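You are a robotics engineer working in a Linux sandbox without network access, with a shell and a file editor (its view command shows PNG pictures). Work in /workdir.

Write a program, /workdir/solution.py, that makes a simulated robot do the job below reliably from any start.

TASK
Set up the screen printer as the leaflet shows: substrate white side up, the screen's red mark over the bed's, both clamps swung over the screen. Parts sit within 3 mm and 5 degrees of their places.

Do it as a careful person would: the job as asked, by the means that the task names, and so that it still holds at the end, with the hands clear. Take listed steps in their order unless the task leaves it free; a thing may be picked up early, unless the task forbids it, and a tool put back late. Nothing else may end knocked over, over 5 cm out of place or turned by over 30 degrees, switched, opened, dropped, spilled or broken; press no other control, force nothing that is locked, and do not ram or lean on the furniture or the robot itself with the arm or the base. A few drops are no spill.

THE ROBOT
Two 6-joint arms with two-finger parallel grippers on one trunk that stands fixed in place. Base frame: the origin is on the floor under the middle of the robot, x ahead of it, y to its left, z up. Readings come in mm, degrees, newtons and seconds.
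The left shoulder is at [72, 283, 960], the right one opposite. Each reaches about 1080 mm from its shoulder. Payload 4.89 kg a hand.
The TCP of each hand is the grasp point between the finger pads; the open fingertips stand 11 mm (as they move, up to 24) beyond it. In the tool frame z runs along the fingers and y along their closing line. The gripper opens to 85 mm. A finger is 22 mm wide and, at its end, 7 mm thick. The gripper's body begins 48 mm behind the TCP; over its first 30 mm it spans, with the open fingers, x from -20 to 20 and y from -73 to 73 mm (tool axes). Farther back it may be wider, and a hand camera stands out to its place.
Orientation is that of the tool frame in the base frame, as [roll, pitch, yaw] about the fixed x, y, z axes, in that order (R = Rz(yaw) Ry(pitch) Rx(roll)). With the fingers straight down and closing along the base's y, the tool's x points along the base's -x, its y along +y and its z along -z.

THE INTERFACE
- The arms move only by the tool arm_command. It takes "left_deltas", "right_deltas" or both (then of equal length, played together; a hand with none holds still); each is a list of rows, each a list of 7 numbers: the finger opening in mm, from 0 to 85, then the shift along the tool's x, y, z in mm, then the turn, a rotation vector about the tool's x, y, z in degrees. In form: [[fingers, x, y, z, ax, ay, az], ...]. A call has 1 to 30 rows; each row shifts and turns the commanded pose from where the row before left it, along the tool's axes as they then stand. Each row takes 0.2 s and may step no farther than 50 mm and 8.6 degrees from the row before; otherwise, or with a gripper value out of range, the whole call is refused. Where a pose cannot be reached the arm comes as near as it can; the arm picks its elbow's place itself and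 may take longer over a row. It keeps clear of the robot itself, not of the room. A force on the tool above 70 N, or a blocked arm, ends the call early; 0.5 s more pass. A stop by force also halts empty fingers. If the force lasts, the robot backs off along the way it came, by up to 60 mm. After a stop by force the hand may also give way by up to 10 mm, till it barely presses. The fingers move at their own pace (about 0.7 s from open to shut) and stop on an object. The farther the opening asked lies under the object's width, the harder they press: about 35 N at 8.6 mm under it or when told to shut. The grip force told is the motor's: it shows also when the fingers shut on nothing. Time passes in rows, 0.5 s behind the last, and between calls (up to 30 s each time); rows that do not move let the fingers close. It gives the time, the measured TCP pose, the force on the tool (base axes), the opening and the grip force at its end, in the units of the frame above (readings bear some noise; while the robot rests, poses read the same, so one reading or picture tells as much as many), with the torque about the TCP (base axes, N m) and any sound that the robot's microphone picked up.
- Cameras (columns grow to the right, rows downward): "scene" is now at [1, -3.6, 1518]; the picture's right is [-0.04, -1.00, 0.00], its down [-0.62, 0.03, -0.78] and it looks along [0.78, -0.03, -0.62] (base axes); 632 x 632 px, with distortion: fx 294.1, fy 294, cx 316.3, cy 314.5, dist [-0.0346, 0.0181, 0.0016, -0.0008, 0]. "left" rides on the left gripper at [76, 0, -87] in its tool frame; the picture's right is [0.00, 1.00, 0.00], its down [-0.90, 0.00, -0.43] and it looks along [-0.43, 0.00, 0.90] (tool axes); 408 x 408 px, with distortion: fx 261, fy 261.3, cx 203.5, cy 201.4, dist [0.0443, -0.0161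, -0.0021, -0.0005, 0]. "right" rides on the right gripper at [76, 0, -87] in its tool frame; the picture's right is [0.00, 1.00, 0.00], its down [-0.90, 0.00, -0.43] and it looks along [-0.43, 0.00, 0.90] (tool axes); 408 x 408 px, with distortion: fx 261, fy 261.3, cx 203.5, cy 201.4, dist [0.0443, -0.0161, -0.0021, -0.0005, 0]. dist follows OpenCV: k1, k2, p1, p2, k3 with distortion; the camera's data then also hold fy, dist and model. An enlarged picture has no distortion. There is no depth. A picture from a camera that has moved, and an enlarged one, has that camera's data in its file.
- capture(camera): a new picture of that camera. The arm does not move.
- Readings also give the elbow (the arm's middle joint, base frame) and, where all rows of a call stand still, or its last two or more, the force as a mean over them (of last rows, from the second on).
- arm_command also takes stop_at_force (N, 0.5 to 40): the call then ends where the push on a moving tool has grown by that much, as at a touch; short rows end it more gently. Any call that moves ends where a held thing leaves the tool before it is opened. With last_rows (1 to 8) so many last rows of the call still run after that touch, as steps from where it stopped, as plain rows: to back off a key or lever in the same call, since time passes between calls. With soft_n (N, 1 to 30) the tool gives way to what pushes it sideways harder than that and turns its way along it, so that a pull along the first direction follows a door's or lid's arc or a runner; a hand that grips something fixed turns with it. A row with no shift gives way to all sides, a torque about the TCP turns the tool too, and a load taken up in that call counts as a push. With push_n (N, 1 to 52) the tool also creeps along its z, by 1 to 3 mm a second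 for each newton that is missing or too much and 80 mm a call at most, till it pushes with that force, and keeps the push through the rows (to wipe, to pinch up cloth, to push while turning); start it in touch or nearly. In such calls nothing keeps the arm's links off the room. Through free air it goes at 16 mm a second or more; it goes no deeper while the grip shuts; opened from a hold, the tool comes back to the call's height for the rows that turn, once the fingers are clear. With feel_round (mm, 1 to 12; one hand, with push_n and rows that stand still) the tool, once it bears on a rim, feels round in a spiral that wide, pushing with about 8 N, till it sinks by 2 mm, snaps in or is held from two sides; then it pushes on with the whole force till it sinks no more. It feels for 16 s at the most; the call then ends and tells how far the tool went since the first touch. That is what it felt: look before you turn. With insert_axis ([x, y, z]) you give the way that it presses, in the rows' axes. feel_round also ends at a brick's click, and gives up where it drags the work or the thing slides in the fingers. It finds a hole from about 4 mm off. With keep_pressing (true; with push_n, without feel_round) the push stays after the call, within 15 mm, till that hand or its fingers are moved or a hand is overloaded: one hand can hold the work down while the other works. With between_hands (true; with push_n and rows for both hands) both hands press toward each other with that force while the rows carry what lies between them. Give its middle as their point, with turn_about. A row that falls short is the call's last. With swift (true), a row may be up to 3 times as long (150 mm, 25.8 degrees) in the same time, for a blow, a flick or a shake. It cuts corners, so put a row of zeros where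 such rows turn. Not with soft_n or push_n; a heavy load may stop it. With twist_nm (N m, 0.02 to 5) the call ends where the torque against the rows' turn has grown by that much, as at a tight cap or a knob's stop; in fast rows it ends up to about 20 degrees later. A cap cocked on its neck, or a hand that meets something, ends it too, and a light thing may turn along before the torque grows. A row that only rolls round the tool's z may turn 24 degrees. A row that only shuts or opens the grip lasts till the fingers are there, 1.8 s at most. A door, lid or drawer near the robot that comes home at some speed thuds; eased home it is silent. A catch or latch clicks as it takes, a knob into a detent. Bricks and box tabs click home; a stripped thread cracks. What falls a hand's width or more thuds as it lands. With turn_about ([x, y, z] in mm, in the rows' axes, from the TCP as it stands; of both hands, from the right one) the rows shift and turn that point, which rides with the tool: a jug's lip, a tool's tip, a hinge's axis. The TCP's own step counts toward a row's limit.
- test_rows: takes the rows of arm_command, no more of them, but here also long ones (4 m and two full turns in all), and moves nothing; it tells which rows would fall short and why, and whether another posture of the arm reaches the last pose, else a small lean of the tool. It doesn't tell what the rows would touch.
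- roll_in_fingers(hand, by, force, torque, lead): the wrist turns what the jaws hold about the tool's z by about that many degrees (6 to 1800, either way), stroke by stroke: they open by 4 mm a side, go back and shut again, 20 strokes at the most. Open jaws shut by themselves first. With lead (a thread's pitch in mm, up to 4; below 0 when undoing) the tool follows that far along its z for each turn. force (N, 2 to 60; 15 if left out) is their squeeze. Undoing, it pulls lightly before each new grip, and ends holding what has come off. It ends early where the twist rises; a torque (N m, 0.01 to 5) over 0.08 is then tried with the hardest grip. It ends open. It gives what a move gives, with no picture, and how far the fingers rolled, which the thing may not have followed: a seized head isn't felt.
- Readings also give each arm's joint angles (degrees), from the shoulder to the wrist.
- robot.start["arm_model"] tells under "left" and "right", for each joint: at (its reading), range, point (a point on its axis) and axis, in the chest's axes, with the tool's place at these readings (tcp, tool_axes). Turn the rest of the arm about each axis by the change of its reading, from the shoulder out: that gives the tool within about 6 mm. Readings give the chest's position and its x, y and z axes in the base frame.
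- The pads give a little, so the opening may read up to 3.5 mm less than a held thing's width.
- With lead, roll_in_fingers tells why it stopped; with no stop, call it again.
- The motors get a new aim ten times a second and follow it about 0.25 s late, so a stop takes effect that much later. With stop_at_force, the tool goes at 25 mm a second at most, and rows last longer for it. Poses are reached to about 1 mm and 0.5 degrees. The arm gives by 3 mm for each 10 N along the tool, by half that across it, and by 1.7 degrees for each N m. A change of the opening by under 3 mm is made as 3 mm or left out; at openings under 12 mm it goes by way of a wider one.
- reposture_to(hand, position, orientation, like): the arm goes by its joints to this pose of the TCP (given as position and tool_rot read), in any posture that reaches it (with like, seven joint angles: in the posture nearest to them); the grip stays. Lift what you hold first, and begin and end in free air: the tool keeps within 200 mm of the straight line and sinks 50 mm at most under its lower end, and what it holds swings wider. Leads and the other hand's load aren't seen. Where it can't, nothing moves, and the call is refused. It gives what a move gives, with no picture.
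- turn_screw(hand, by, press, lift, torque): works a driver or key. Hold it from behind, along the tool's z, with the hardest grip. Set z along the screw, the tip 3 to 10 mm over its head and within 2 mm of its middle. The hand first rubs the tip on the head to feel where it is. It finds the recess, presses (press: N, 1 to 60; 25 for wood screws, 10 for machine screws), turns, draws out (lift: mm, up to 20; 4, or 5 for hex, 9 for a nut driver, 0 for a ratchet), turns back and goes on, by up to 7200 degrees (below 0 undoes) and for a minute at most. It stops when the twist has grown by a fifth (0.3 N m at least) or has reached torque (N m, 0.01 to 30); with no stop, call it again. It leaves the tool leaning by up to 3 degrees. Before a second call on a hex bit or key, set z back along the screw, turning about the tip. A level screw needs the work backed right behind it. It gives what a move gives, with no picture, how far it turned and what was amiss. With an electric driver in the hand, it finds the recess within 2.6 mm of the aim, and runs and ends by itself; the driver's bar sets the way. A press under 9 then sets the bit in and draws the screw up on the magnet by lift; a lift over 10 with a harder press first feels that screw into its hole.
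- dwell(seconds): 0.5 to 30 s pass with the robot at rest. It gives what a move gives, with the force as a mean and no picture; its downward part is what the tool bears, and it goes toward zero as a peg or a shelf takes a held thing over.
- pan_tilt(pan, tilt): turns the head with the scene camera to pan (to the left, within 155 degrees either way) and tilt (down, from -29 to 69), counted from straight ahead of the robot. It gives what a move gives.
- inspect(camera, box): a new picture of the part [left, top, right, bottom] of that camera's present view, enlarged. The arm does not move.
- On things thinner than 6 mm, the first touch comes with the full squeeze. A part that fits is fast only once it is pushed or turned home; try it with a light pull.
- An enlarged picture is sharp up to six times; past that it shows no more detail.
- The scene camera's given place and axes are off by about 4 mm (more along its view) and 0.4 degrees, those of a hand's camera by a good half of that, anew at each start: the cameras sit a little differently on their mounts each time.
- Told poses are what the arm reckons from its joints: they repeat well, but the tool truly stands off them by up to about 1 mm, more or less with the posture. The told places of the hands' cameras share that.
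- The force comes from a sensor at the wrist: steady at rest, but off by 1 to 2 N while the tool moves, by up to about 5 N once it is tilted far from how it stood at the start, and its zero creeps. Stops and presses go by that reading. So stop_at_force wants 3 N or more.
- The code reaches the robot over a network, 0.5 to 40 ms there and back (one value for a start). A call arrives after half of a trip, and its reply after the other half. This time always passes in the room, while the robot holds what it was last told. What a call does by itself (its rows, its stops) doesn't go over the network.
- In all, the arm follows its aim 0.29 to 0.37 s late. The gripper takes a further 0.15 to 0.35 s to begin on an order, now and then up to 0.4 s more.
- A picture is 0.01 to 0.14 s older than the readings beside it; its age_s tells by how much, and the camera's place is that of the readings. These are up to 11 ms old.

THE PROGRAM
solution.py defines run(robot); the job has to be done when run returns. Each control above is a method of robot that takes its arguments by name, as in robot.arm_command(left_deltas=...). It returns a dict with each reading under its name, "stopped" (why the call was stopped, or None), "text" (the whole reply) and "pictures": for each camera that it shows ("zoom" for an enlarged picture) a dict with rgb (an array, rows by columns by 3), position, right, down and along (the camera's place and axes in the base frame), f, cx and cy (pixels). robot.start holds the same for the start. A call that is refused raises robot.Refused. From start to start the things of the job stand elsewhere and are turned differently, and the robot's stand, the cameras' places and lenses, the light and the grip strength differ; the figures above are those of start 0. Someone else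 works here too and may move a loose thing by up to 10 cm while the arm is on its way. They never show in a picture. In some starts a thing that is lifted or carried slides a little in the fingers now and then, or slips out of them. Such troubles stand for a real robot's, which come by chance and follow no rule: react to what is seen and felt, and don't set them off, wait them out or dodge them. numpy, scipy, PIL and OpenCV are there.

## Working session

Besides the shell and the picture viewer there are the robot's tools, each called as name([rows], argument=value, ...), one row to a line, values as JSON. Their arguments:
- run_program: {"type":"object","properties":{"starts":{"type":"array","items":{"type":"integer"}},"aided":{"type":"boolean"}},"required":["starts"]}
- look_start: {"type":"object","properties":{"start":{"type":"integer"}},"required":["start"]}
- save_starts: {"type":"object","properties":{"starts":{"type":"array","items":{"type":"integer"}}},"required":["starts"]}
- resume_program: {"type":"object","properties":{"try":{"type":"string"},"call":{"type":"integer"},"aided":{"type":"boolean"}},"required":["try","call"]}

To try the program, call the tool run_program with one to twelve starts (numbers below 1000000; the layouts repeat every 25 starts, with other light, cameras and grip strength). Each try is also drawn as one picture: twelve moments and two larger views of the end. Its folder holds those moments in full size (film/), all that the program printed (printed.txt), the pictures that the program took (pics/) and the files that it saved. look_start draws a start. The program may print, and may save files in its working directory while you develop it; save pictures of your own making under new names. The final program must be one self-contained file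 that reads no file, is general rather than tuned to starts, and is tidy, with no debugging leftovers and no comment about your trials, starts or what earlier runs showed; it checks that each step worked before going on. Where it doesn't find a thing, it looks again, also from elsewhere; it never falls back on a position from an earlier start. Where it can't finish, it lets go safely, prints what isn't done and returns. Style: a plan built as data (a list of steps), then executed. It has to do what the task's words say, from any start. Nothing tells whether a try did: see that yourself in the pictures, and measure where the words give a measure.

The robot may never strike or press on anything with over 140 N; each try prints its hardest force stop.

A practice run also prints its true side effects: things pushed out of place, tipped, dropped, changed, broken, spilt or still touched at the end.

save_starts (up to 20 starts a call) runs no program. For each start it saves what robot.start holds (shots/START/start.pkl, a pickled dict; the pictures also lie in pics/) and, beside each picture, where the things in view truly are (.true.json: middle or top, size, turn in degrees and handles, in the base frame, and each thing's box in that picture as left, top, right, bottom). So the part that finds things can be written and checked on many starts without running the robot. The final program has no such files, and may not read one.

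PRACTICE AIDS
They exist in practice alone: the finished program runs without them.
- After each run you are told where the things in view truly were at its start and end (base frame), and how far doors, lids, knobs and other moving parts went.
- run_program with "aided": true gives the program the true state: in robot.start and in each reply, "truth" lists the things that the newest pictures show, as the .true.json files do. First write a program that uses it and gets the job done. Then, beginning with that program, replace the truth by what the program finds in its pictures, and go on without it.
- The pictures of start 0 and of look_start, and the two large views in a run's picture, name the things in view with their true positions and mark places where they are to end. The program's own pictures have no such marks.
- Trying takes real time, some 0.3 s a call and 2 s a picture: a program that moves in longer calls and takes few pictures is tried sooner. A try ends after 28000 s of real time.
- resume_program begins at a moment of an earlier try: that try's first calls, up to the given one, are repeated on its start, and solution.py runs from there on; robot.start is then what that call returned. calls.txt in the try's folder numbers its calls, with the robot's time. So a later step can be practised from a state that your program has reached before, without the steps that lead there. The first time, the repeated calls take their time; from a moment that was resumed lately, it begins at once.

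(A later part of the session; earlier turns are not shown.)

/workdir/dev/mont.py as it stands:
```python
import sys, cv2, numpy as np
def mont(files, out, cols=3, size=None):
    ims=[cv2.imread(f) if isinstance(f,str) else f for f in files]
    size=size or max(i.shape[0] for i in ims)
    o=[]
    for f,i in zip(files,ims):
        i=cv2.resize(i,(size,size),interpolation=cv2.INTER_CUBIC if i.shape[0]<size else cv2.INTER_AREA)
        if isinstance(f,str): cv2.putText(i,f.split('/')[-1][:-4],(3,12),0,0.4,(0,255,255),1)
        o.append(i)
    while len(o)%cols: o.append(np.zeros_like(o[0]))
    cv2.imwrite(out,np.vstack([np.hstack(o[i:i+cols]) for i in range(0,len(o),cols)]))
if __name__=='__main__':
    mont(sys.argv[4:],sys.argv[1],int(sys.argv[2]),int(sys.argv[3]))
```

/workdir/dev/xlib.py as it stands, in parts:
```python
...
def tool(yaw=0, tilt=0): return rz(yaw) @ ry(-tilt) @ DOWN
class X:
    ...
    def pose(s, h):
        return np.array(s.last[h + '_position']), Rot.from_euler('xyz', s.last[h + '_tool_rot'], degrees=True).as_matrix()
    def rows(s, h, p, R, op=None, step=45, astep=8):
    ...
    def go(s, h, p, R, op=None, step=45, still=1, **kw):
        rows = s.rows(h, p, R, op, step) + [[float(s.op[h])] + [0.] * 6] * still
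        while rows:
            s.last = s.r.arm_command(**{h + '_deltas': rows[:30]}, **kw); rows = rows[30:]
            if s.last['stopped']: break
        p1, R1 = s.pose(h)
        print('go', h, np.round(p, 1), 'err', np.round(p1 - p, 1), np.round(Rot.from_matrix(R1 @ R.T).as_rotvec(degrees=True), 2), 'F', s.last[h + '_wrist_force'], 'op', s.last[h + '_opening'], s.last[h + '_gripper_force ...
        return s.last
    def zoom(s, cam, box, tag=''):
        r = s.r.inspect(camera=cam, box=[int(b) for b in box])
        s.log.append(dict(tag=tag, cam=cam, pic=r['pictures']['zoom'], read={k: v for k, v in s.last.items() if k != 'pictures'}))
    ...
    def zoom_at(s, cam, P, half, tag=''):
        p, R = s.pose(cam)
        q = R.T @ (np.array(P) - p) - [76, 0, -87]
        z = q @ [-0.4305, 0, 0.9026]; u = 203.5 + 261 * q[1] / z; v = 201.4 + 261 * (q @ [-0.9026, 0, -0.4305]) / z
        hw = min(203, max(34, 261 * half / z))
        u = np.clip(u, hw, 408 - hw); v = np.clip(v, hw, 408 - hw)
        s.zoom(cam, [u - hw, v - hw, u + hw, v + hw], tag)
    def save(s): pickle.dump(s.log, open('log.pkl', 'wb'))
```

View /workdir/dev/m.png

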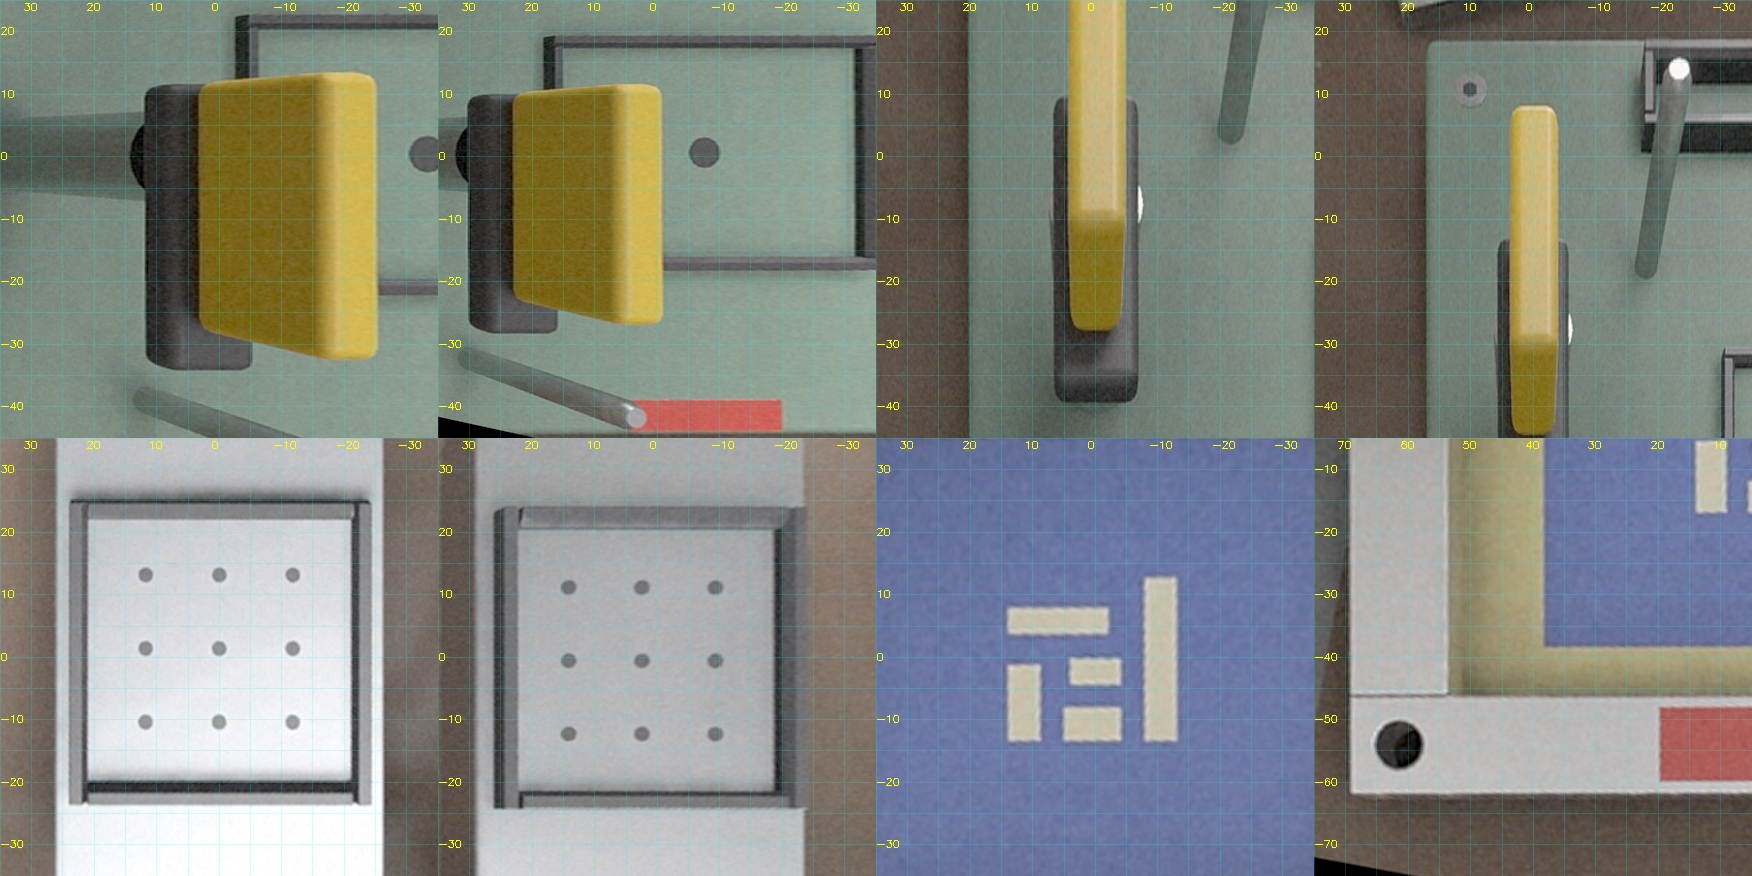

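```bash
cd /workdir
cat > dev/src/10_geometry.py <<'EOF'
"""Sets up the screen printer as its leaflet shows.

The job is a list of steps (PLAN). Things are found by matching their edges in
the pictures; a part is measured once more in the fingers, lowered by feel, and
looked at in its place before the next step begins. Units: mm, degrees, newtons.
"""
from dataclasses import dataclass, field

import cv2
import numpy as np
from scipy.spatial.transform import Rotation


# ---------------------------------------------------------------- geometry

def frame(position=(0, 0, 0), yaw=0.0, lean=0.0):
    """A 4x4 pose: turned about z, then its x axis raised by `lean`."""
    c, s = np.cos(np.radians(yaw)), np.sin(np.radians(yaw))
    a, b = np.cos(np.radians(lean)), np.sin(np.radians(lean))
    return np.array([[c * a, -s, -c * b, position[0]],
                     [s * a, c, -s * b, position[1]],
                     [b, 0, a, position[2]],
                     [0, 0, 0, 1.0]])


def nudge(change):
    """The pose made of a shift change[:3] and a rotation vector change[3:]."""
    pose = frame(change[:3])
    pose[:3, :3] = cv2.Rodrigues(np.radians(np.array(change[3:6], float)))[0]
    return pose


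def change_of(pose):
    """The inverse of `nudge`."""
    return np.r_[pose[:3, 3], Rotation.from_matrix(pose[:3, :3]).as_rotvec(degrees=True)]


def inverse(pose):
    return np.linalg.inv(pose)


def apply(pose, points):
    return np.asarray(points, float) @ pose[:3, :3].T + pose[:3, 3]


def raised(pose, height):
    return frame((0, 0, height)) @ pose


def heading(pose):
    return np.degrees(np.arctan2(-pose[0, 1], pose[1, 1]))


def slant(pose):
    return np.degrees(np.arccos(np.clip(pose[2, 2], -1, 1)))


def apart(a, b):
    """Horizontal distance between two poses."""
    return np.linalg.norm(a[:2, 3] - b[:2, 3])


def wrap(angle, period=360.0):
    return (angle + period / 2) % period - period / 2


def unit(vectors):
    return vectors / (np.linalg.norm(vectors, axis=-1, keepdims=True) + 1e-9)


def block(length, width, bottom, top, at=(0, 0), corner=0.0):
    """An upright solid: centre, half sizes and corner radius."""
    return [*at, (bottom + top) / 2, length / 2, width / 2, (top - bottom) / 2, corner]


def post(radius, bottom, top, at=(0, 0)):
    return block(2 * radius, 2 * radius, bottom, top, at, radius)


def distance(points, bodies):
    """Signed distance of points to the nearest of the bodies, each (pose, solids)."""
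    points = np.asarray(points, float)
    nearest = np.full(points.shape[:-1], 1e3)
    for pose, solids in bodies:
        x, y, z = np.moveaxis((points - pose[:3, 3]) @ pose[:3, :3], -1, 0)
        for cx, cy, cz, hx, hy, hz, corner in solids:
            dx, dy = abs(x - cx) - hx + corner, abs(y - cy) - hy + corner
            side = np.hypot(dx.clip(0), dy.clip(0)) + np.maximum(dx, dy).clip(max=0) - corner
            top = abs(z - cz) - hz
            gap = np.hypot(side.clip(0), top.clip(0)) + np.maximum(side, top).clip(max=0)
            nearest = np.minimum(nearest, gap)
    return nearest


def skin(solids):
    """Points spread over the surfaces of solids."""
    points = []
    for solid in solids:
        centre, half, corner = np.array(solid[:3]), np.array(solid[3:6]), solid[6]
        spacing = np.clip(half.max() / 2.5, 5.5, 16)
        axes = [np.linspace(-h, h, int(np.ceil(2 * h / spacing)) + 1) for h in half]
        grid = np.stack(np.meshgrid(*axes), -1).reshape(-1, 3)
        grid = grid[np.isclose(abs(grid), half).any(1)]
        if corner:
            grid[:, :2] /= (np.linalg.norm(grid[:, :2], axis=1, keepdims=True) / corner).clip(1)
        points.append(grid + centre)
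    return np.vstack(points)


EOF
cat > dev/src/20_models.py <<'EOF'
# ------------------------------------------------------ what the things are

# How the inside of an edge differs from its outside, as weights on log R, G, B.
ANY, LIGHT, DARK = (0, 0, 0), (.5, .5, .5), (-.5, -.5, -.5)
RED, GREEN, BLUE, WARM = (1, -1, 0), (-1, 1, 0), (-1, 0, 1), (1, 0, -1)


@dataclass
class Edge:
    """A level outline: points, outward normals, and the tone inside it."""
    points: np.ndarray
    normals: np.ndarray
    tone: tuple


def outline(flat, normals, z, tone, places):
    points = np.vstack([np.c_[flat + place, np.full(len(flat), z)] for place in places])
    normals = np.tile(np.c_[normals, np.zeros(len(flat))], (len(places), 1))
    return Edge(points, normals, tone)


def rectangle(length, width, z, tone, places=((0, 0),), spacing=3.0):
    flat, normals = [], []
    for normal, reach, side in (((1, 0), length, width), ((0, 1), width, length)):
        span = max(side / 2 - 1.5, 0)
        for along in np.linspace(-span, span, max(int(side / spacing), 3)):
            for outward in (np.array(normal), -np.array(normal)):
                flat.append(outward * reach / 2 + along * np.array(normal[::-1]))
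                normals.append(outward)
    return outline(np.array(flat), np.array(normals), z, tone, places)


def circle(radius, z, tone, places=((0, 0),), count=24):
    angles = np.linspace(0, 2 * np.pi, count, endpoint=False)
    normals = np.c_[np.cos(angles), np.sin(angles)]
    return outline(normals * radius, normals, z, tone, places)


@dataclass(frozen=True)
class Hold:
    """A way to pinch a thing: fingers at `at`, closing across the `yaws`."""
    width: float
    low: float                  # height of the fingertips
    top: float                  # the pads bear up to this height
    yaws: tuple
    at: tuple = (0, 0)
    cost: float = 0.0


@dataclass(eq=False)
class Model:
    """A thing's shape, from the middle of its underside."""
    name: str
    solids: list
    edges: list
    symmetry: float = 360.0     # 0: round
    holds: list = field(default_factory=list)
    marks: list = None          # the sharpest edges, if they differ from `edges`

    def __post_init__(self):
        self.marks = self.marks or self.edges
        self.skin = skin(self.solids)
        self.radius = np.linalg.norm(self.skin[:, :2], axis=1).max()
        self.height = self.skin[:, 2].max()


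AROUND, ALONG, ACROSS = tuple(range(0, 360, 15)), (0, 180), (90, 270)
PINS = ((54, 62), (54, -62), (-54, 62), (-54, -62))
PIVOTS = {'left': (0, 92), 'right': (0, -92)}
SLOT, RING = (94, 20), (88, -92)
BED_THICKNESS = 16.0            # the bed's frame lies in its top, at the nest's middle

BED = Model(
    'printer bed',
    [block(188, 236, -BED_THICKNESS, 0, (19, 0))] + [post(3, 0, 35, pin) for pin in PINS]
    + [post(8, 0, 37, pivot) for pivot in PIVOTS.values()],
    [rectangle(187, 236, 0, GREEN, [(19.5, 0)], 8), rectangle(8, 40, 0, RED, [(-69, 0)]),
     rectangle(57.5, 81.5, 2, ANY, spacing=6), rectangle(17.5, 83.5, 4, ANY, [SLOT], 6),
     circle(20, 4, ANY, [RING])],
    marks=[circle(2, 35, LIGHT, PINS, 16), circle(3.9, 0, ANY, count=16),
           rectangle(8.4, 40, 0, RED, [(-69, 0)], 2),
           circle(4.4, 0, ANY, [(-63, 108), (-63, -108)], 12)])
CLAMP = Model(
    'swing clamp',
    [block(46, 14, 37, 43, (-11, 0)), block(40, 8, 43, 61, (-8, 0))],
    [rectangle(39, 7.5, 60.3, ANY, [(-8, 0)], 2)],
    holds=[Hold(8, 47, 61, ALONG, (-8, 0))])
NEST = Model(
    'vacuum nest',
    [block(78, 54, 0, 10)] + [block(48, 2.5, 10, 13, (0, y)) for y in (-22.75, 22.75)]
    + [block(2.5, 48, 10, 13, (x, 0)) for x in (-22.75, 22.75)],
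    [rectangle(77, 53, 10, ANY), rectangle(43, 43, 11.5, LIGHT), rectangle(48, 48, 11.5, DARK)],
    180, [Hold(54, 3.5, 10, ALONG), Hold(78, 3.5, 10, ACROSS, cost=6)],
    [rectangle(77, 53, 10, ANY),
     circle(1.15, 10, DARK, [(x, y) for x in (-12, 0, 12) for y in (-12, 0, 12)], 8)])
SUBSTRATE = Model(
    'substrate',
    [block(42, 42, 0, 10)],
    [rectangle(38, 38, 10.5, LIGHT, spacing=2), rectangle(41.5, 41.5, 9.5, BLUE)],
    90, [Hold(42, 3.5, 10, ALONG + ACROSS)],
    [rectangle(38, 38, 10.5, LIGHT, spacing=1.5)])
SPACER = Model(
    'spacer',
    [post(8, 0, 22)],
    [circle(7.6, 22, WARM), circle(3.7, 22, DARK, count=16)],
    0, [Hold(16, 6, 22, AROUND)],
    [circle(7.55, 22, LIGHT, count=36), circle(3.75, 22, DARK)])
SCREEN = Model(
    'screen',
    [block(16, 140, 0, 14, (x, 0)) for x in (-54, 54)]
    + [block(92, 16, 0, 14, (0, y)) for y in (-62, 62)] + [block(92, 108, 0, 1)],
    [rectangle(123.4, 139.2, 14, ANY, spacing=8), rectangle(92, 108, 14, ANY, spacing=8),
     rectangle(12, 40, 14, RED, [(-54, 0)]), rectangle(72, 80, 1.3, BLUE, spacing=5)],
    360, [Hold(16, 4, 14, ACROSS, (x, 0)) for x in (-54, 54)]
    + [Hold(16, 4, 14, ALONG, (0, y), 3) for y in (-62, 62)],
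    [rectangle(123.4, 139.2, 14, ANY, spacing=6), rectangle(92, 108, 14, ANY, spacing=6),
     rectangle(12, 40, 14, RED, [(-54, 0)]), rectangle(72, 80, 1.3, BLUE),
     circle(3.75, 14, DARK, PINS, 16)])
SQUEEGEE = Model(
    'squeegee',
    [block(80, 14, 0, 20), block(72, 6, 20, 32)],
    [rectangle(72, 6, 32, ANY, spacing=2), rectangle(79, 13.5, 20, ANY, spacing=2)],
    180, [Hold(14, 7.5, 20, ALONG), Hold(80, 7.5, 20, ACROSS, cost=10)])
POT = Model(
    'paste pot',
    [post(18, 0, 27), post(19, 27, 37)],
    [circle(18.5, 36.7, ANY, count=48)],
    0, [Hold(38, 20, 37, AROUND)])


EOF
cat > dev/src/30_vision.py <<'EOF'
# ------------------------------------------------------------------ vision

class View:
    """An undistorted picture and the pose of its camera (x right, y down, z along)."""

    def __init__(self, picture, correction):
        axes = np.array([picture['right'], picture['down'], picture['along']]).T
        self.told = frame(picture['position'])
        self.told[:3, :3] = Rotation.from_matrix(axes).as_matrix()
        self.pose = self.told @ correction
        self.f, self.centre = picture['f'], np.array([picture['cx'], picture['cy']])
        self.rgb = cv2.GaussianBlur(picture['rgb'].astype(np.float32), (0, 0), 0.7)
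        self.size = len(self.rgb)
        self.gripper = []

    def local(self, points):
        return (points - self.pose[:3, 3]) @ self.pose[:3, :3]

    def pixels(self, local):
        return local[..., :2] / local[..., 2:].clip(1) * self.f + self.centre

    def project(self, points):
        return self.pixels(self.local(points))

    def shows(self, pixels, margin=3):
        return ((pixels > margin) & (pixels < self.size - 1 - margin)).all(-1)

    def sample(self, pixels):
        return cv2.remap(self.rgb, pixels.astype(np.float32), None, cv2.INTER_LINEAR,
                         borderMode=cv2.BORDER_REPLICATE)

    def in_sight(self, points, bodies):
        """Which points lie in the picture, hidden neither by bodies nor by the gripper."""
        steps = np.r_[1.5:12:1.5, 12:70:3, 70:220:5]
        rays = points[:, None] + unit(self.pose[:3, 3] - points)[:, None] * steps[:, None]
        ahead = self.local(rays)[..., 2] > 30
        hidden = (distance(rays, bodies) < -0.4) | (distance(rays, self.gripper) < 1.5)
        return self.shows(self.project(points)) & ~(hidden & ahead).any(1)


def edge_fields(view, grid, z, tone, cell):
    """Two maps of edge direction in the level plane at z, with contrast evened out."""
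    pixels = view.project(np.dstack([grid, np.full(grid.shape[:2], z)]))
    logs = cv2.GaussianBlur(np.log(view.sample(pixels) + 12), (0, 0), 0.7)
    gx, gy = np.gradient(logs, axis=(0, 1))
    if tone == ANY:
        xx, yy, xy = (gx * gx).mean(2), (gy * gy).mean(2), (gx * gy).mean(2)
        fields = np.dstack([xx - yy, 2 * xy]) / (xx + yy + 0.035 ** 2)[..., None]
    else:
        fields = -np.dstack([gx @ tone, gy @ tone])
        fields /= np.sqrt((fields ** 2).sum(2, keepdims=True) + 0.05 ** 2)
    fields = (fields * view.shows(pixels)[..., None]).astype(np.float32)
    return cv2.GaussianBlur(fields, (0, 0), 0.4 * cell)[::cell, ::cell]


def propose(view, model, centre, extent, count, yaws=None):
    """The likeliest upright poses of a model within `extent` (x, y) of `centre`."""
    cell = int(np.clip(round(model.radius / 25), 1, 4))
    rim = int(model.radius / cell) + 2
    xs, ys = (centre[i] + np.arange(-e, e + 1.0)
              for i, e in enumerate((np.ceil(np.array(extent) / cell) + rim) * cell))
    grid = np.stack(np.meshgrid(xs, ys, indexing='ij'), -1)
    fields = [edge_fields(view, grid, centre[2] + edge.points[0, 2], edge.tone, cell)
              for edge in model.edges]
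    if yaws is None:
        yaws = np.arange(0, model.symmetry or 1, 4.0)
    scores = np.zeros((len(yaws),) + fields[0].shape[:2], np.float32)
    for score, yaw in zip(scores, yaws):
        turn = frame(yaw=yaw)
        for edge, maps in zip(model.edges, fields):
            i, j = (np.round(apply(turn, edge.points)[:, :2] / cell).astype(int) + rim).T
            nx, ny = apply(turn, edge.normals)[:, :2].T
            weights = (nx * nx - ny * ny, 2 * nx * ny) if edge.tone == ANY else (nx, ny)
            for k in range(2):
                kernel = np.zeros((2 * rim + 1, 2 * rim + 1), np.float32)
                np.add.at(kernel, (i, j), weights[k])
                score += cv2.filter2D(maps[..., k], -1, kernel)
    scores = scores[:, rim:-rim, rim:-rim]
    best, turned = scores.max(0), scores.argmax(0)
    spots = grid[::cell, ::cell][rim:-rim, rim:-rim]
    poses = []
    for _ in range(count):
        peak = np.unravel_index(best.argmax(), best.shape)
        if best[peak] <= 0:
            break
        poses.append(frame((*spots[peak], centre[2]), yaws[turned[peak]]))
        best[np.linalg.norm(spots - spots[peak], axis=2) < max(8, model.radius / 4)] = 0
    return poses


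class Matcher:
    """Finds the visible edges of a model in a view, near where a pose puts them."""

    def __init__(self, view, model, edges, pose, bodies=()):
        points = np.vstack([edge.points for edge in edges])
        normals = np.vstack([edge.normals for edge in edges])
        tones = np.vstack([np.tile(edge.tone, (len(edge.points), 1)) for edge in edges])
        seen = view.in_sight(apply(pose, points), [(pose, model.solids), *bodies])
        self.view, self.share = view, seen.mean()
        self.points, self.normals, self.tones = points[seen], normals[seen], tones[seen]

    def match(self, pose, reach):
        """Looks for each edge point up to `reach` mm to either side."""
        view, world = self.view, apply(pose, self.points)
        pixels = view.project(world)
        ahead = apply(pose, self.points + 0.1 * np.cross([0, 0, 1], self.normals))
        along = unit(view.project(ahead) - pixels)
        across = along[:, ::-1] * [1, -1]
        outward = view.project(apply(pose, self.points + 0.1 * self.normals)) - pixels
        across *= np.where((outward * across).sum(1) < 0, -1, 1)[:, None]
        self.scale = view.f / view.local(world)[:, 2].clip(20)
        slopes = np.linspace(-1, 1, 33)
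        offsets = slopes * (reach * self.scale[:, None] + 1)
        line = pixels[:, None] + offsets[..., None] * across[:, None]
        inner, outer = (sum(view.sample(line + (side * across + k * along)[:, None])
                            for k in (-1, 0, 1)) / 3 for side in (-0.9, 0.9))
        contrast = np.log(inner + 12) - np.log(outer + 12)
        fitting = (contrast * self.tones[:, None]).sum(2) >= 0.015 * self.tones.any(1)[:, None]
        strength = np.linalg.norm(inner - outer, axis=2)
        peak = np.zeros_like(fitting)
        peak[:, 1:-1] = (strength[:, 1:-1] >= strength[:, :-2]) & (strength[:, 1:-1] > strength[:, 2:])
        merit = strength * (1 - 0.5 * slopes ** 2) * (peak & fitting)
        rows, best = np.arange(len(pixels)), merit.argmax(1)
        self.found = (merit[rows, best] > 6) & (np.linalg.norm(contrast[rows, best], axis=1) > 0.09)
        self.target, self.across = line[rows, best], across

    def misses(self, pose, camera=None):
        """How far (mm) the edges found lie from the model's."""
        camera = self.view.pose if camera is None else camera
        pixels = self.view.pixels(apply(inverse(camera) @ pose, self.points))
        return (((pixels - self.target) * self.across).sum(1) / self.scale)[self.found]

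    def quality(self, pose):
        """The share of the visible edge points that the picture bears out."""
        allowed = (0.25 + 0.5 / self.scale)[self.found]
        return (abs(self.misses(pose)) < allowed).sum() / len(self.points)


def solve(misses, x, spread, noise):
    """Robust least squares; `spread` tells how far each unknown may lie from zero."""
    spread = np.asarray(spread, float)
    free = np.flatnonzero(spread)
    x = x.copy()
    for _ in range(3):
        now = misses(x)
        slope = np.array([(misses(x + 0.01 * np.eye(len(x))[i]) - now) / 0.01 for i in free])
        weights = 1 / (1 + (now / noise) ** 2) / (3 * noise) ** 2
        normal = (slope * weights) @ slope.T + np.diag(spread[free] ** -2)
        x[free] -= np.linalg.solve(normal, (slope * weights) @ now + x[free] / spread[free] ** 2)
    return x


def fit(view, model, edges, pose, spread, reaches, bodies=(), axes=None):
    """Moves a pose, along its own or the given axes, onto the edges. Gives pose and quality."""
    matcher = Matcher(view, model, edges, pose, bodies)
    if matcher.share < 0.2:
        return pose, 0.0
    axes = pose if axes is None else axes
    rest, x = inverse(axes) @ pose, np.zeros(6)
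    for reach in reaches:
        matcher.match(axes @ nudge(x) @ rest, reach)
        x = solve(lambda y: matcher.misses(axes @ nudge(y) @ rest), x, spread, reach / 4)
    pose = axes @ nudge(x) @ rest
    return pose, matcher.quality(pose) * min(1.0, matcher.share / 0.35)


def detect(view, model, centre, extent, count=4, bodies=(), yaws=None):
    """Upright poses of a model in a view with their qualities, the best first."""
    spread = (20, 20, 0, 0, 0, 20 if model.symmetry else 0)
    found = [fit(view, model, model.edges, pose, spread, (2.5, 1.5, 1.0), bodies)
             for pose in propose(view, model, centre, extent, count, yaws)]
    return sorted(found, key=lambda sighting: -sighting[1])


EOF
cat > dev/e3.py <<'EOF'
def run(robot):
    x = X(robot)
    truth = robot.start['truth']
    piv = [t for t in truth if 'clamp' in t['name']][0]
    B = np.array(piv['pivot'], float); B[1] += -92 if 'left' in piv['name'] else 92; B[2] = 756
    seen = {}
    def note(r):
        for t in r.get('truth', []):
            seen[(t['name'], tuple(t['centre']))] = t
    note(robot.start)
    x.go('right', [400, -520, 1080], tool(0)); x.go('left', [400, 520, 1080], tool(0))
    x.last = robot.pan_tilt(pan=0, tilt=42)
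    r = robot.capture(camera='scene'); note(r); p = r['pictures']['scene']
    def sz(P, half, tag):
        q = np.array([p['right'], p['down'], p['along']]) @ (np.array(P) - p['position'])
        u, v = q[:2] / q[2] * p['f'] + [p['cx'], p['cy']]; h = half / q[2] * p['f']
        x.zoom('scene', [u - h, v - h, u + h, v + h], tag)
    sz([830, 0, 750], 420, 'wide')
    for dy in (165, -165): sz(B + [10, dy, 0], 240, 'tile')
    for t in [t for t in seen.values() if t['name'] in ('vacuum nest', 'blank substrate', 'spacer', 'printing screen', 'squeegee', 'paste pot')]:
        P = np.array(t['centre']); h = 'left' if P[1] > 0 else 'right'
        base = np.array([60, 420 if h == 'left' else -420]); d = P[:2] - base; rr = np.linalg.norm(d)
        az = np.degrees(np.arctan2(d[1], d[0])); tilt = float(np.clip((rr - 870) / 3.5, 0, 40))
        yaw = az if tilt > 0 else [0, 70, -70, 130, -130][int(P[0] + P[1]) % 5]
        o = 'right' if h == 'left' else 'left'
        if abs(x.pose(o)[0][1]) < 400: x.go(o, [400, 520 if o == 'left' else -520, 1080], tool(0))
        if abs(Rot.from_matrix(x.pose(h)[1].T @ tool(yaw, tilt)).magnitude()) > 1.5 or rr > 870: x.go(h, [680, np.clip(P[1], -300, 300), 900], tool(0))
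        x.go(h, [P[0], P[1], 865], tool(yaw, tilt))
        x.zoom_at(h, P, max(t['size']) * .6 + 25, t['name']); x.log[-1]['at'] = t
        if t['name'] != 'spacer' or int(P[0]) % 2: x.zoom(h, [0, 0, 408, 408], 'w_' + t['name']); x.log[-1]['at'] = t
    x.go(h, [680, np.clip(P[1], -300, 300), 900], tool(0))
    x.go(h, [400, 520 if h == 'left' else -520, 1080], tool(0))
    h = 'left' if B[1] >= 0 else 'right'
    x.go(h, [B[0] - 60, B[1], 950], tool(0, 20)); r = robot.inspect(camera=h, box=[0, 0, 408, 408]); note(r)
    x.log.append(dict(tag='seen', B=B, seen=list(seen.values())))
    print([t for t in seen.values() if 'leaf' in t['name']], B)
    x.save()
EOF
sed -i "s/^        print('go', h/        if not getattr(s, 'loud', 0): return s.last\n        print('go', h/" dev/xlib.py
cat dev/xlib.py dev/e3.py > solution.py
```

```text
(no output)
```

run_program(starts=[0,1,2,3,4,5], aided=true)

```text
start 0: the program ran to its end; ended at 70 s after 44 calls; force stops 0; side effects: none; picture: runs/006_start0/film.png
truly, at the start (base frame, mm): vacuum nest middle [725.0, -325.0, 746.0], turned -125.0 degrees; blank substrate middle [733.0, -184.0, 745.0], turned -20.0 degrees; spacer middle [1022.0, 264.0, 751.0], turned -161.0 degrees; spacer middle [701.0, -29.0, 751.0], turned -52.0 degrees; spacer middle [691.0, 84.0, 751.0], turned 61.0 degrees; spacer middle [645.0, 147.0, 751.0], turned -52.0 degrees; printing screen middle [857.0, 166.0, 747.0], turned 15.0 degrees; squeegee middle [650.0, -50.0, 756.0], turned -90.0 degrees; paste pot middle [667.0, -240.0, 758.0], turned -86.0 degrees; left swing clamp middle [826.0, 42.0, 803.0], turned to 0.0 degrees (shut 0.0, open 90.0); right swing clamp middle [826.0, -142.0, 803.0], turned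 to 0.0 degrees (shut 0.0, open 90.0); red probe middle [699.0, -434.0, 749.0], turned 0.0 degrees; red probe middle [699.0, -476.0, 749.0], turned 0.0 degrees
truly, at the end (base frame, mm): vacuum nest middle [725.0, -325.0, 746.0], turned -125.0 degrees; blank substrate middle [733.0, -184.0, 745.0], turned -20.0 degrees; spacer middle [1022.0, 264.0, 751.0], turned -161.0 degrees; spacer middle [701.0, -29.0, 751.0], turned -52.0 degrees; spacer middle [691.0, 84.0, 751.0], turned 61.0 degrees; spacer middle [645.0, 147.0, 751.0], turned -52.0 degrees; printing screen middle [857.0, 166.0, 747.0], turned 15.0 degrees; squeegee middle [650.0, -50.0, 756.0], turned -90.0 degrees; paste pot middle [667.0, -240.0, 758.0], turned -86.0 degrees; left swing clamp middle [826.0, 42.0, 803.0], turned to 0.0 degrees (shut 0.0, open 90.0); right swing clamp middle [826.0, -142.0, 803.0], turned to 0.0 degrees (shut 0.0, open 90.0); screen printer leaflet middle [1122.0, 4.0, 873.0], turned -84.0 degrees
truly, parts that move: left swing clamp turns from 0 (shut) to 90 (open) degrees: 0 at the start, 0 to 0 on the way, 0 at the end; right swing clamp turns from 0 (shut) to 90 (open) degrees: 0 at the start, 0 to 0 on the way, 0 at the end
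[{'name': 'screen printer leaflet', 'centre': [1122.0, 4.0, 873.0], 'size': [420.0, 193.0, 265.0], 'yaw': -84.0, 'tilt': 0, 'foot_top_z': [740.0, 1005.0]}] [835. -50. 756.]

start 1: the program ran to its end; ended at 70 s after 45 calls; force stops 0; side effects: none; picture: runs/006_start1/film.png
truly, at the start (base frame, mm): vacuum nest middle [779.0, -368.0, 746.0], turned -132.0 degrees; blank substrate middle [969.0, -361.0, 745.0], turned -58.0 degrees; spacer middle [633.0, 119.0, 751.0], turned 40.0 degrees; spacer middle [677.0, -82.0, 751.0], turned -2.0 degrees; spacer middle [634.0, -206.0, 751.0], turned 163.0 degrees; spacer middle [723.0, -40.0, 751.0], turned 119.0 degrees; printing screen middle [846.0, 127.0, 747.0], turned -164.0 degrees; squeegee middle [723.0, -113.0, 756.0], turned -96.0 degrees; paste pot middle [990.0, -148.0, 758.0], turned 125.0 degrees; left swing clamp middle [826.0, -8.0, 803.0], turned to 0.0 degrees (shut 0.0, open 90.0); right swing clamp middle [825.0, -192.0, 803.0], turned to 0.0 degrees (shut 0.0, open 90.0); red probe middle [699.0, -484.0, 749.0], turned 0.0 degrees
truly, at the end (base frame, mm): vacuum nest middle [779.0, -368.0, 746.0], turned -132.0 degrees; blank substrate middle [969.0, -361.0, 745.0], turned -58.0 degrees; spacer middle [633.0, 119.0, 751.0], turned 40.0 degrees; spacer middle [677.0, -82.0, 751.0], turned -2.0 degrees; spacer middle [634.0, -206.0, 751.0], turned 163.0 degrees; spacer middle [723.0, -40.0, 751.0], turned 119.0 degrees; printing screen middle [846.0, 127.0, 747.0], turned -164.0 degrees; squeegee middle [723.0, -113.0, 756.0], turned -96.0 degrees; paste pot middle [990.0, -148.0, 758.0], turned 125.0 degrees; right swing clamp middle [825.0, -192.0, 803.0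], turned to 0.0 degrees (shut 0.0, open 90.0); left swing clamp middle [826.0, -8.0, 803.0], turned to 0.0 degrees (shut 0.0, open 90.0); screen printer leaflet middle [1137.0, -207.0, 873.0], turned -92.0 degrees
truly, parts that move: left swing clamp turns from 0 (shut) to 90 (open) degrees: 0 at the start, 0 to 0 on the way, 0 at the end; right swing clamp turns from 0 (shut) to 90 (open) degrees: 0 at the start, 0 to 0 on the way, 0 at the end
[{'name': 'screen printer leaflet', 'centre': [1137.0, -207.0, 873.0], 'size': [420.0, 193.0, 265.0], 'yaw': -92.0, 'tilt': 0, 'foot_top_z': [740.0, 1005.0]}] [ 835. -100.  756.]

start 2: the program ran to its end; ended at 84 s after 48 calls; force stops 0; side effects: none; picture: runs/006_start2/film.png
truly, at the start (base frame, mm): vacuum nest middle [871.0, -242.0, 746.0], turned -87.0 degrees; blank substrate middle [632.0, -60.0, 745.0], turned -57.0 degrees; spacer middle [712.0, 236.0, 751.0], turned -30.0 degrees; spacer middle [777.0, 231.0, 751.0], turned 38.0 degrees; spacer middle [655.0, 137.0, 751.0], turned 0.0 degrees; spacer middle [943.0, -1.0, 751.0], turned 42.0 degrees; printing screen middle [964.0, 235.0, 747.0], turned -86.0 degrees; squeegee middle [651.0, 32.0, 756.0], turned -157.0 degrees; paste pot middle [647.0, -209.0, 758.0], turned 166.0 degrees; right swing clamp middle [776.0, -92.0, 803.0], turned to 0.0 degrees (shut 0.0, open 90.0); red probe middle [649.0, -384.0, 749.0], turned 0.0 degrees; left swing clamp middle [776.0, 92.0, 803.0], turned to 0.0 degrees (shut 0.0, open 90.0); red probe middle [649.0, -426.0, 749.0], turned 0.0 degrees; red probe middle [649.0, -468.0, 749.0], turned 0.0 degrees; probe board middle [830.0, -431.0, 751.0], turned 0.0 degrees; red probe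 middle [649.0, -510.0, 749.0], turned 0.0 degrees
truly, at the end (base frame, mm): vacuum nest middle [871.0, -242.0, 746.0], turned -87.0 degrees; blank substrate middle [632.0, -60.0, 745.0], turned -57.0 degrees; spacer middle [712.0, 236.0, 751.0], turned -30.0 degrees; spacer middle [777.0, 231.0, 751.0], turned 38.0 degrees; spacer middle [655.0, 137.0, 751.0], turned 0.0 degrees; spacer middle [943.0, -1.0, 751.0], turned 42.0 degrees; printing screen middle [964.0, 235.0, 747.0], turned -86.0 degrees; squeegee middle [651.0, 32.0, 756.0], turned -157.0 degrees; paste pot middle [647.0, -209.0, 758.0], turned 166.0 degrees; left swing clamp middle [776.0, 92.0, 803.0], turned to 0.0 degrees (shut 0.0, open 90.0); right swing clamp middle [776.0, -92.0, 803.0], turned to 0.0 degrees (shut 0.0, open 90.0); screen printer leaflet middle [1079.0, -77.0, 873.0], turned -87.0 degrees; red probe middle [649.0, -510.0, 749.0], turned 0.0 degrees; red probe middle [649.0, -468.0, 749.0], turned 0.0 degrees; thumb nut middle [660.0, -572.0, 747.0], turned -90.0 degrees; red probe middle [649.0, -426.0, 749.0], turned 0.0 degrees
truly, parts that move: right swing clamp turns from 0 (shut) to 90 (open) degrees: 0 at the start, 0 to 0 on the way, 0 at the end; left swing clamp turns from 0 (shut) to 90 (open) degrees: 0 at the start, 0 to 0 on the way, 0 at the end
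[{'name': 'screen printer leaflet', 'centre': [1079.0, -77.0, 873.0], 'size': [420.0, 193.0, 265.0], 'yaw': -87.0, 'tilt': 0, 'foot_top_z': [740.0, 1005.0]}] [785.   0. 756.]

start 3: the program ran to its end; ended at 64 s after 45 calls; force stops 0; side effects: none; picture: runs/006_start3/film.png
truly, at the start (base frame, mm): vacuum nest middle [777.0, -210.0, 746.0], turned 115.0 degrees; blank substrate middle [753.0, -117.0, 745.0], turned -136.0 degrees; spacer middle [771.0, 196.0, 751.0], turned -124.0 degrees; spacer middle [745.0, 124.0, 751.0], turned -110.0 degrees; spacer middle [699.0, 331.0, 751.0], turned 48.0 degrees; spacer middle [779.0, 260.0, 751.0], turned 19.0 degrees; printing screen middle [932.0, 256.0, 747.0], turned -6.0 degrees; squeegee middle [732.0, 24.0, 756.0], turned -80.0 degrees; paste pot middle [933.0, -129.0, 758.0], turned -20.0 degrees; red probe middle [749.0, -334.0, 749.0], turned 0.0 degrees; left swing clamp middle [876.0, 142.0, 803.0], turned to 0.0 degrees (shut 0.0, open 90.0); right swing clamp middle [876.0, -42.0, 803.0], turned to 0.0 degrees (shut 0.0, open 90.0); red probe middle [749.0, -376.0, 749.0], turned 0.0 degrees; red probe middle [749.0, -418.0, 749.0], turned 0.0 degrees
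truly, at the end (base frame, mm): vacuum nest middle [777.0, -210.0, 746.0], turned 115.0 degrees; blank substrate middle [753.0, -117.0, 745.0], turned -136.0 degrees; spacer middle [771.0, 196.0, 751.0], turned -124.0 degrees; spacer middle [745.0, 124.0, 751.0], turned -110.0 degrees; spacer middle [699.0, 331.0, 751.0], turned 48.0 degrees; spacer middle [779.0, 260.0, 751.0], turned 19.0 degrees; printing screen middle [932.0, 256.0, 747.0], turned -6.0 degrees; squeegee middle [732.0, 24.0, 756.0], turned -80.0 degrees; paste pot middle [933.0, -129.0, 758.0], turned -20.0 degrees; right swing clamp middle [876.0, -42.0, 803.0], turned to 0.0 degrees (shut 0.0, open 90.0); left swing clamp middle [876.0, 142.0, 803.0], turned to 0.0 degrees (shut 0.0, open 90.0); screen printer leaflet middle [1168.0, -33.0, 873.0], turned -88.0 degrees; red probe middle [749.0, -334.0, 749.0], turned 0.0 degrees
truly, parts that move: left swing clamp turns from 0 (shut) to 90 (open) degrees: 0 at the start, 0 to 0 on the way, 0 at the end; right swing clamp turns from 0 (shut) to 90 (open) degrees: 0 at the start, 0 to 0 on the way, 0 at the end
[{'name': 'screen printer leaflet', 'centre': [1168.0, -33.0, 873.0], 'size': [420.0, 193.0, 265.0], 'yaw': -88.0, 'tilt': 0, 'foot_top_z': [740.0, 1005.0]}] [885.  50. 756.]

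start 4: the program ran to its end; ended at 64 s after 43 calls; force stops 0; side effects: none; picture: runs/006_start4/film.png
truly, at the start (base frame, mm): vacuum nest middle [1005.0, -36.0, 746.0], turned -85.0 degrees; blank substrate middle [703.0, -65.0, 745.0], turned -166.0 degrees; spacer middle [763.0, 162.0, 751.0], turned -176.0 degrees; spacer middle [739.0, 52.0, 751.0], turned 144.0 degrees; spacer middle [735.0, 272.0, 751.0], turned 22.0 degrees; spacer middle [702.0, 227.0, 751.0], turned 128.0 degrees; printing screen middle [876.0, 233.0, 747.0], turned -174.0 degrees; squeegee middle [753.0, -278.0, 756.0], turned -25.0 degrees; paste pot middle [824.0, -180.0, 758.0], turned -93.0 degrees; right swing clamp middle [826.0, -92.0, 803.0], turned to 0.0 degrees (shut 0.0, open 90.0); red probe middle [699.0, -384.0, 749.0], turned 0.0 degrees; left swing clamp middle [826.0, 92.0, 803.0], turned to 0.0 degrees (shut 0.0, open 90.0); red probe middle [699.0, -426.0, 749.0], turned 0.0 degrees
truly, at the end (base frame, mm): vacuum nest middle [1005.0, -36.0, 746.0], turned -85.0 degrees; blank substrate middle [703.0, -65.0, 745.0], turned -166.0 degrees; spacer middle [763.0, 162.0, 751.0], turned -176.0 degrees; spacer middle [739.0, 52.0, 751.0], turned 144.0 degrees; spacer middle [735.0, 272.0, 751.0], turned 22.0 degrees; spacer middle [702.0, 227.0, 751.0], turned 128.0 degrees; printing screen middle [876.0, 233.0, 747.0], turned -174.0 degrees; squeegee middle [753.0, -278.0, 756.0], turned -25.0 degrees; paste pot middle [824.0, -180.0, 758.0], turned -93.0 degrees; left swing clamp middle [826.0, 92.0, 803.0], turned to 0.0 degrees (shut 0.0, open 90.0); right swing clamp middle [826.0, -92.0, 803.0], turned to 0.0 degrees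 (shut 0.0, open 90.0); screen printer leaflet middle [1155.0, -27.0, 873.0], turned -90.0 degrees; red probe middle [699.0, -384.0, 749.0], turned 0.0 degrees
truly, parts that move: right swing clamp turns from 0 (shut) to 90 (open) degrees: 0 at the start, 0 to 0 on the way, 0 at the end; left swing clamp turns from 0 (shut) to 90 (open) degrees: 0 at the start, 0 to 0 on the way, 0 at the end
[{'name': 'screen printer leaflet', 'centre': [1155.0, -27.0, 873.0], 'size': [420.0, 193.0, 265.0], 'yaw': -90.0, 'tilt': 0, 'foot_top_z': [740.0, 1005.0]}] [835.   0. 756.]

start 5: the program ran to its end; ended at 55 s after 40 calls; force stops 0; side effects: none; picture: runs/006_start5/film.png
truly, at the start (base frame, mm): vacuum nest middle [970.0, -267.0, 746.0], turned -135.0 degrees; blank substrate middle [648.0, -123.0, 745.0], turned -143.0 degrees; spacer middle [674.0, -49.0, 751.0], turned -17.0 degrees; spacer middle [765.0, 170.0, 751.0], turned 24.0 degrees; spacer middle [716.0, 176.0, 751.0], turned 119.0 degrees; spacer middle [612.0, 146.0, 751.0], turned 18.0 degrees; printing screen middle [877.0, 223.0, 747.0], turned -72.0 degrees; squeegee middle [616.0, -239.0, 756.0], turned 121.0 degrees; paste pot middle [814.0, -162.0, 758.0], turned 13.0 degrees; left swing clamp middle [776.0, 92.0, 803.0], turned to 0.0 degrees (shut 0.0, open 90.0); right swing clamp middle [776.0, -92.0, 803.0], turned to 0.0 degrees (shut 0.0, open 90.0); red probe middle [649.0, -384.0, 749.0], turned 0.0 degrees; red probe middle [649.0, -426.0, 749.0], turned 0.0 degrees
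truly, at the end (base frame, mm): vacuum nest middle [970.0, -267.0, 746.0], turned -135.0 degrees; blank substrate middle [648.0, -123.0, 745.0], turned -143.0 degrees; spacer middle [674.0, -49.0, 751.0], turned -17.0 degrees; spacer middle [765.0, 170.0, 751.0], turned 24.0 degrees; spacer middle [716.0, 176.0, 751.0], turned 119.0 degrees; spacer middle [612.0, 146.0, 751.0], turned 18.0 degrees; printing screen middle [877.0, 223.0, 747.0], turned -72.0 degrees; squeegee middle [616.0, -239.0, 756.0], turned 121.0 degrees; paste pot middle [814.0, -162.0, 758.0], turned 13.0 degrees; left swing clamp middle [776.0, 92.0, 803.0], turned to 0.0 degrees (shut 0.0, open 90.0); right swing clamp middle [776.0, -92.0, 803.0], turned to 0.0 degrees (shut 0.0, open 90.0); screen printer leaflet middle [1082.0, 56.0, 873.0], turned -88.0 degrees; red probe middle [649.0, -510.0, 749.0], turned 0.0 degrees; red probe middle [649.0, -468.0, 749.0], turned 0.0 degrees; thumb nut middle [660.0, -572.0, 747.0], turned -90.0 degrees; red probe middle [649.0, -426.0, 749.0], turned 0.0 degrees
truly, parts that move: left swing clamp turns from 0 (shut) to 90 (open) degrees: 0 at the start, 0 to 0 on the way, 0 at the end; right swing clamp turns from 0 (shut) to 90 (open) degrees: 0 at the start, 0 to 0 on the way, 0 at the end
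[{'name': 'screen printer leaflet', 'centre': [1082.0, 56.0, 873.0], 'size': [420.0, 193.0, 265.0], 'yaw': -88.0, 'tilt': 0, 'foot_top_z': [740.0, 1005.0]}] [785.   0. 756.]
```

```bash
cd /workdir; cat > dev/build.sh <<'EOF'
#!/bin/bash
# build.sh [harness]: dev/sol.py is the clean program; solution.py is that, plus a harness if one is named
cd /workdir; cat dev/src/*.py > dev/sol.py; cp dev/sol.py solution.py
if [ -n "$1" ]; then printf '\n\n' >> solution.py; cat "$@" >> solution.py; fi
EOF
chmod +x dev/build.sh; dev/build.sh; cat > dev/tv.py <<'EOF'
import sys, glob, pickle, time; sys.path.insert(0,'dev')
from sol import *
from mont import mont
np.set_printoptions(precision=1,suppress=True,linewidth=200)
M={'vacuum nest':NEST,'blank substrate':SUBSTRATE,'spacer':SPACER,'printing screen':SCREEN,'squeegee':SQUEEGEE,'paste pot':POT}
def tp(t): return frame((*t['centre'][:2],740),t['yaw']+(90 if 'screen' in t['name'] else 0))
def draw(v,model,pose,col=(255,0,255),im=None,edges=None):
    if im is None: im=v.rgb[...,::-1].clip(0,255).astype('u1').copy()
    for e in edges or model.edges:
        for u in v.project(apply(pose,e.points)): cv2.circle(im,tuple(np.round(u.clip(-2000,2000)*8).astype(int)),4,col,-1,cv2.LINE_AA,3)
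    return im
if __name__=='__main__':
  ims=[]
  for f in sorted(sum([glob.glob(a+'/log.pkl') for a in sys.argv[1:]],[])):
    log=pickle.load(open(f,'rb')); B=log[-1]['B']; seen=log[-1]['seen']
    v=View(log[0]['pic'],np.eye(4)); t0=time.time()
    r=detect(v,BED,(830,0,756),(200,250),3,yaws=np.arange(-20,21,4.))
    print(f,'bed',[(p[:3,3]-B,round(heading(p),1),round(q,2)) for p,q in r[:2]],round(time.time()-t0,1))
    off=r[0][0][:3,3]-B
    for l,dy in zip(log[1:3],(165,-165)):
        v=View(l['pic'],np.eye(4)); im=None; s=''
        for n,m in M.items():
            t0=time.time(); r=detect(v,m,(B[0]+10,B[1]+dy,740),(260,190),10 if m is SPACER else 4); dt=time.time()-t0
            T=[t for t in seen if t['name']==n]
            tq=[]
            for t in T:
                if abs(t['centre'][1]-B[1]-dy)<165:
                    tq.append(max([round(q,2) for p,q in r if np.linalg.norm(p[:2,3]-off[:2]-t['centre'][:2])<7 and (not m.symmetry or abs(wrap(heading(p)-heading(tp(t)),m.symmetry))<6)],default=-1))
            fq=[(q,p) for p,q in r if all(np.linalg.norm(p[:2,3]-off[:2]-t['centre'][:2])>=7 for t in T)]
            s+=f" | {n.split()[-1][:4]} {' '.join(map(str,tq))} F{fq[0][0] if fq else 0:.2f} {dt:.1f}s"
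            for p,q in r:
                if q>.5: im=draw(v,m,p,(0,255,0) if not any(p is pp for _,pp in fq) else (0,0,255),im)
        print('  ',s); ims.append(im if im is not None else v.rgb.astype('u1'))
  mont(ims[:12],'dev/m.png',4,480)
EOF
python3 dev/tv.py 'runs/006_*'
```

```text
runs/006_start0/log.pkl bed [(array([8.4, 0.8, 0. ]), np.float64(-0.2), np.float64(0.5)), (array([61.8,  3.1,  0. ]), np.float64(0.2), np.float64(0.22))] 0.8
    | nest  F0.41 1.9s | subs  F0.39 1.2s | spac 0.52 -1 0.72 0.7 F0.62 0.2s | scre 0.91 F0.47 1.4s | sque  F0.83 1.1s | pot  F0.50 0.1s
    | nest 0.67 F0.49 2.0s | subs 0.58 F0.37 1.2s | spac  F0.60 0.2s | scre  F0.19 1.4s | sque  F0.85 1.1s | pot 1.0 F0.56 0.1s
runs/006_start1/log.pkl bed [(array([7.8, 4.5, 0. ]), np.float64(0.2), np.float64(0.57)), (array([-50.9,   7.4,   0. ]), np.float64(0.5), np.float64(0.24))] 0.8
    | nest  F0.40 1.9s | subs  F0.40 1.1s | spac 0.7 -1 -1 F0.53 0.2s | scre 0.95 F0.46 1.5s | sque  F0.93 1.1s | pot  F0.42 0.1s
    | nest 0.68 F0.52 2.0s | subs -1 F0.54 1.1s | spac -1 F0.62 0.2s | scre  F0.26 1.4s | sque 0.95 F0.92 1.0s | pot 0.98 F0.60 0.1s
runs/006_start2/log.pkl bed [(array([ 3.7, -3. ,  0. ]), np.float64(0.2), np.float64(0.43)), (array([ 8.1, 39.8,  0. ]), np.float64(0.4), np.float64(0.27))] 0.8
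    | nest  F0.26 1.9s | subs  F0.39 1.1s | spac 0.7 0.6 0.75 F0.68 0.2s | scre 0.9 F0.42 1.3s | sque 0.96 F0.86 1.0s | pot  F0.60 0.1s
    | nest 0.78 F0.51 1.9s | subs 0.62 F0.38 1.1s | spac 0.52 F0.60 0.2s | scre  F0.18 1.4s | sque  F0.88 1.0s | pot 1.0 F0.79 0.1s
runs/006_start3/log.pkl bed [(array([1.7, 4.6, 0. ]), np.float64(0.1), np.float64(0.62)), (array([-56.4,   2.7,   0. ]), np.float64(0.2), np.float64(0.21))] 0.7
    | nest  F0.39 1.9s | subs  F0.41 1.1s | spac 0.6 0.75 0.62 0.6 F0.65 0.2s | scre 0.97 F0.50 1.4s | sque  F0.83 1.0s | pot  F0.54 0.1s
    | nest 0.56 F0.42 1.9s | subs 0.77 F0.44 1.2s | spac  F0.68 0.2s | scre  F0.23 1.4s | sque 0.98 F0.77 1.0s | pot 1.0 F0.54 0.1s
runs/006_start4/log.pkl bed [(array([-0.2,  0.1,  0. ]), np.float64(-0.2), np.float64(0.5)), (array([ 1.3, 46.7,  0. ]), np.float64(0.0), np.float64(0.26))] 0.7
    | nest  F0.41 1.9s | subs  F0.41 1.1s | spac 0.62 0.62 0.57 0.7 F0.42 0.2s | scre 0.94 F0.49 1.4s | sque  F0.92 1.0s | pot  F0.33 0.1s
    | nest 0.85 F0.48 1.9s | subs 0.61 F0.41 1.1s | spac  F0.65 0.2s | scre  F0.31 1.4s | sque 0.81 F0.86 1.0s | pot 1.0 F0.62 0.1s
runs/006_start5/log.pkl bed [(array([5.4, 4.6, 0. ]), np.float64(-0.1), np.float64(0.56)), (array([-53.2,   4.7,   0. ]), np.float64(-0.1), np.float64(0.22))] 0.7
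    | nest  F0.39 1.8s | subs  F0.40 1.1s | spac 0.65 0.65 0.72 F0.60 0.2s | scre 0.81 F0.40 1.3s | sque  F0.92 1.0s | pot  F0.46 0.1s
    | nest 0.8 F0.65 1.8s | subs 0.59 F0.55 1.1s | spac -1 F0.70 0.2s | scre  F0.21 1.3s | sque -1 F0.92 1.0s | pot 1.0 F0.60 0.1s
```

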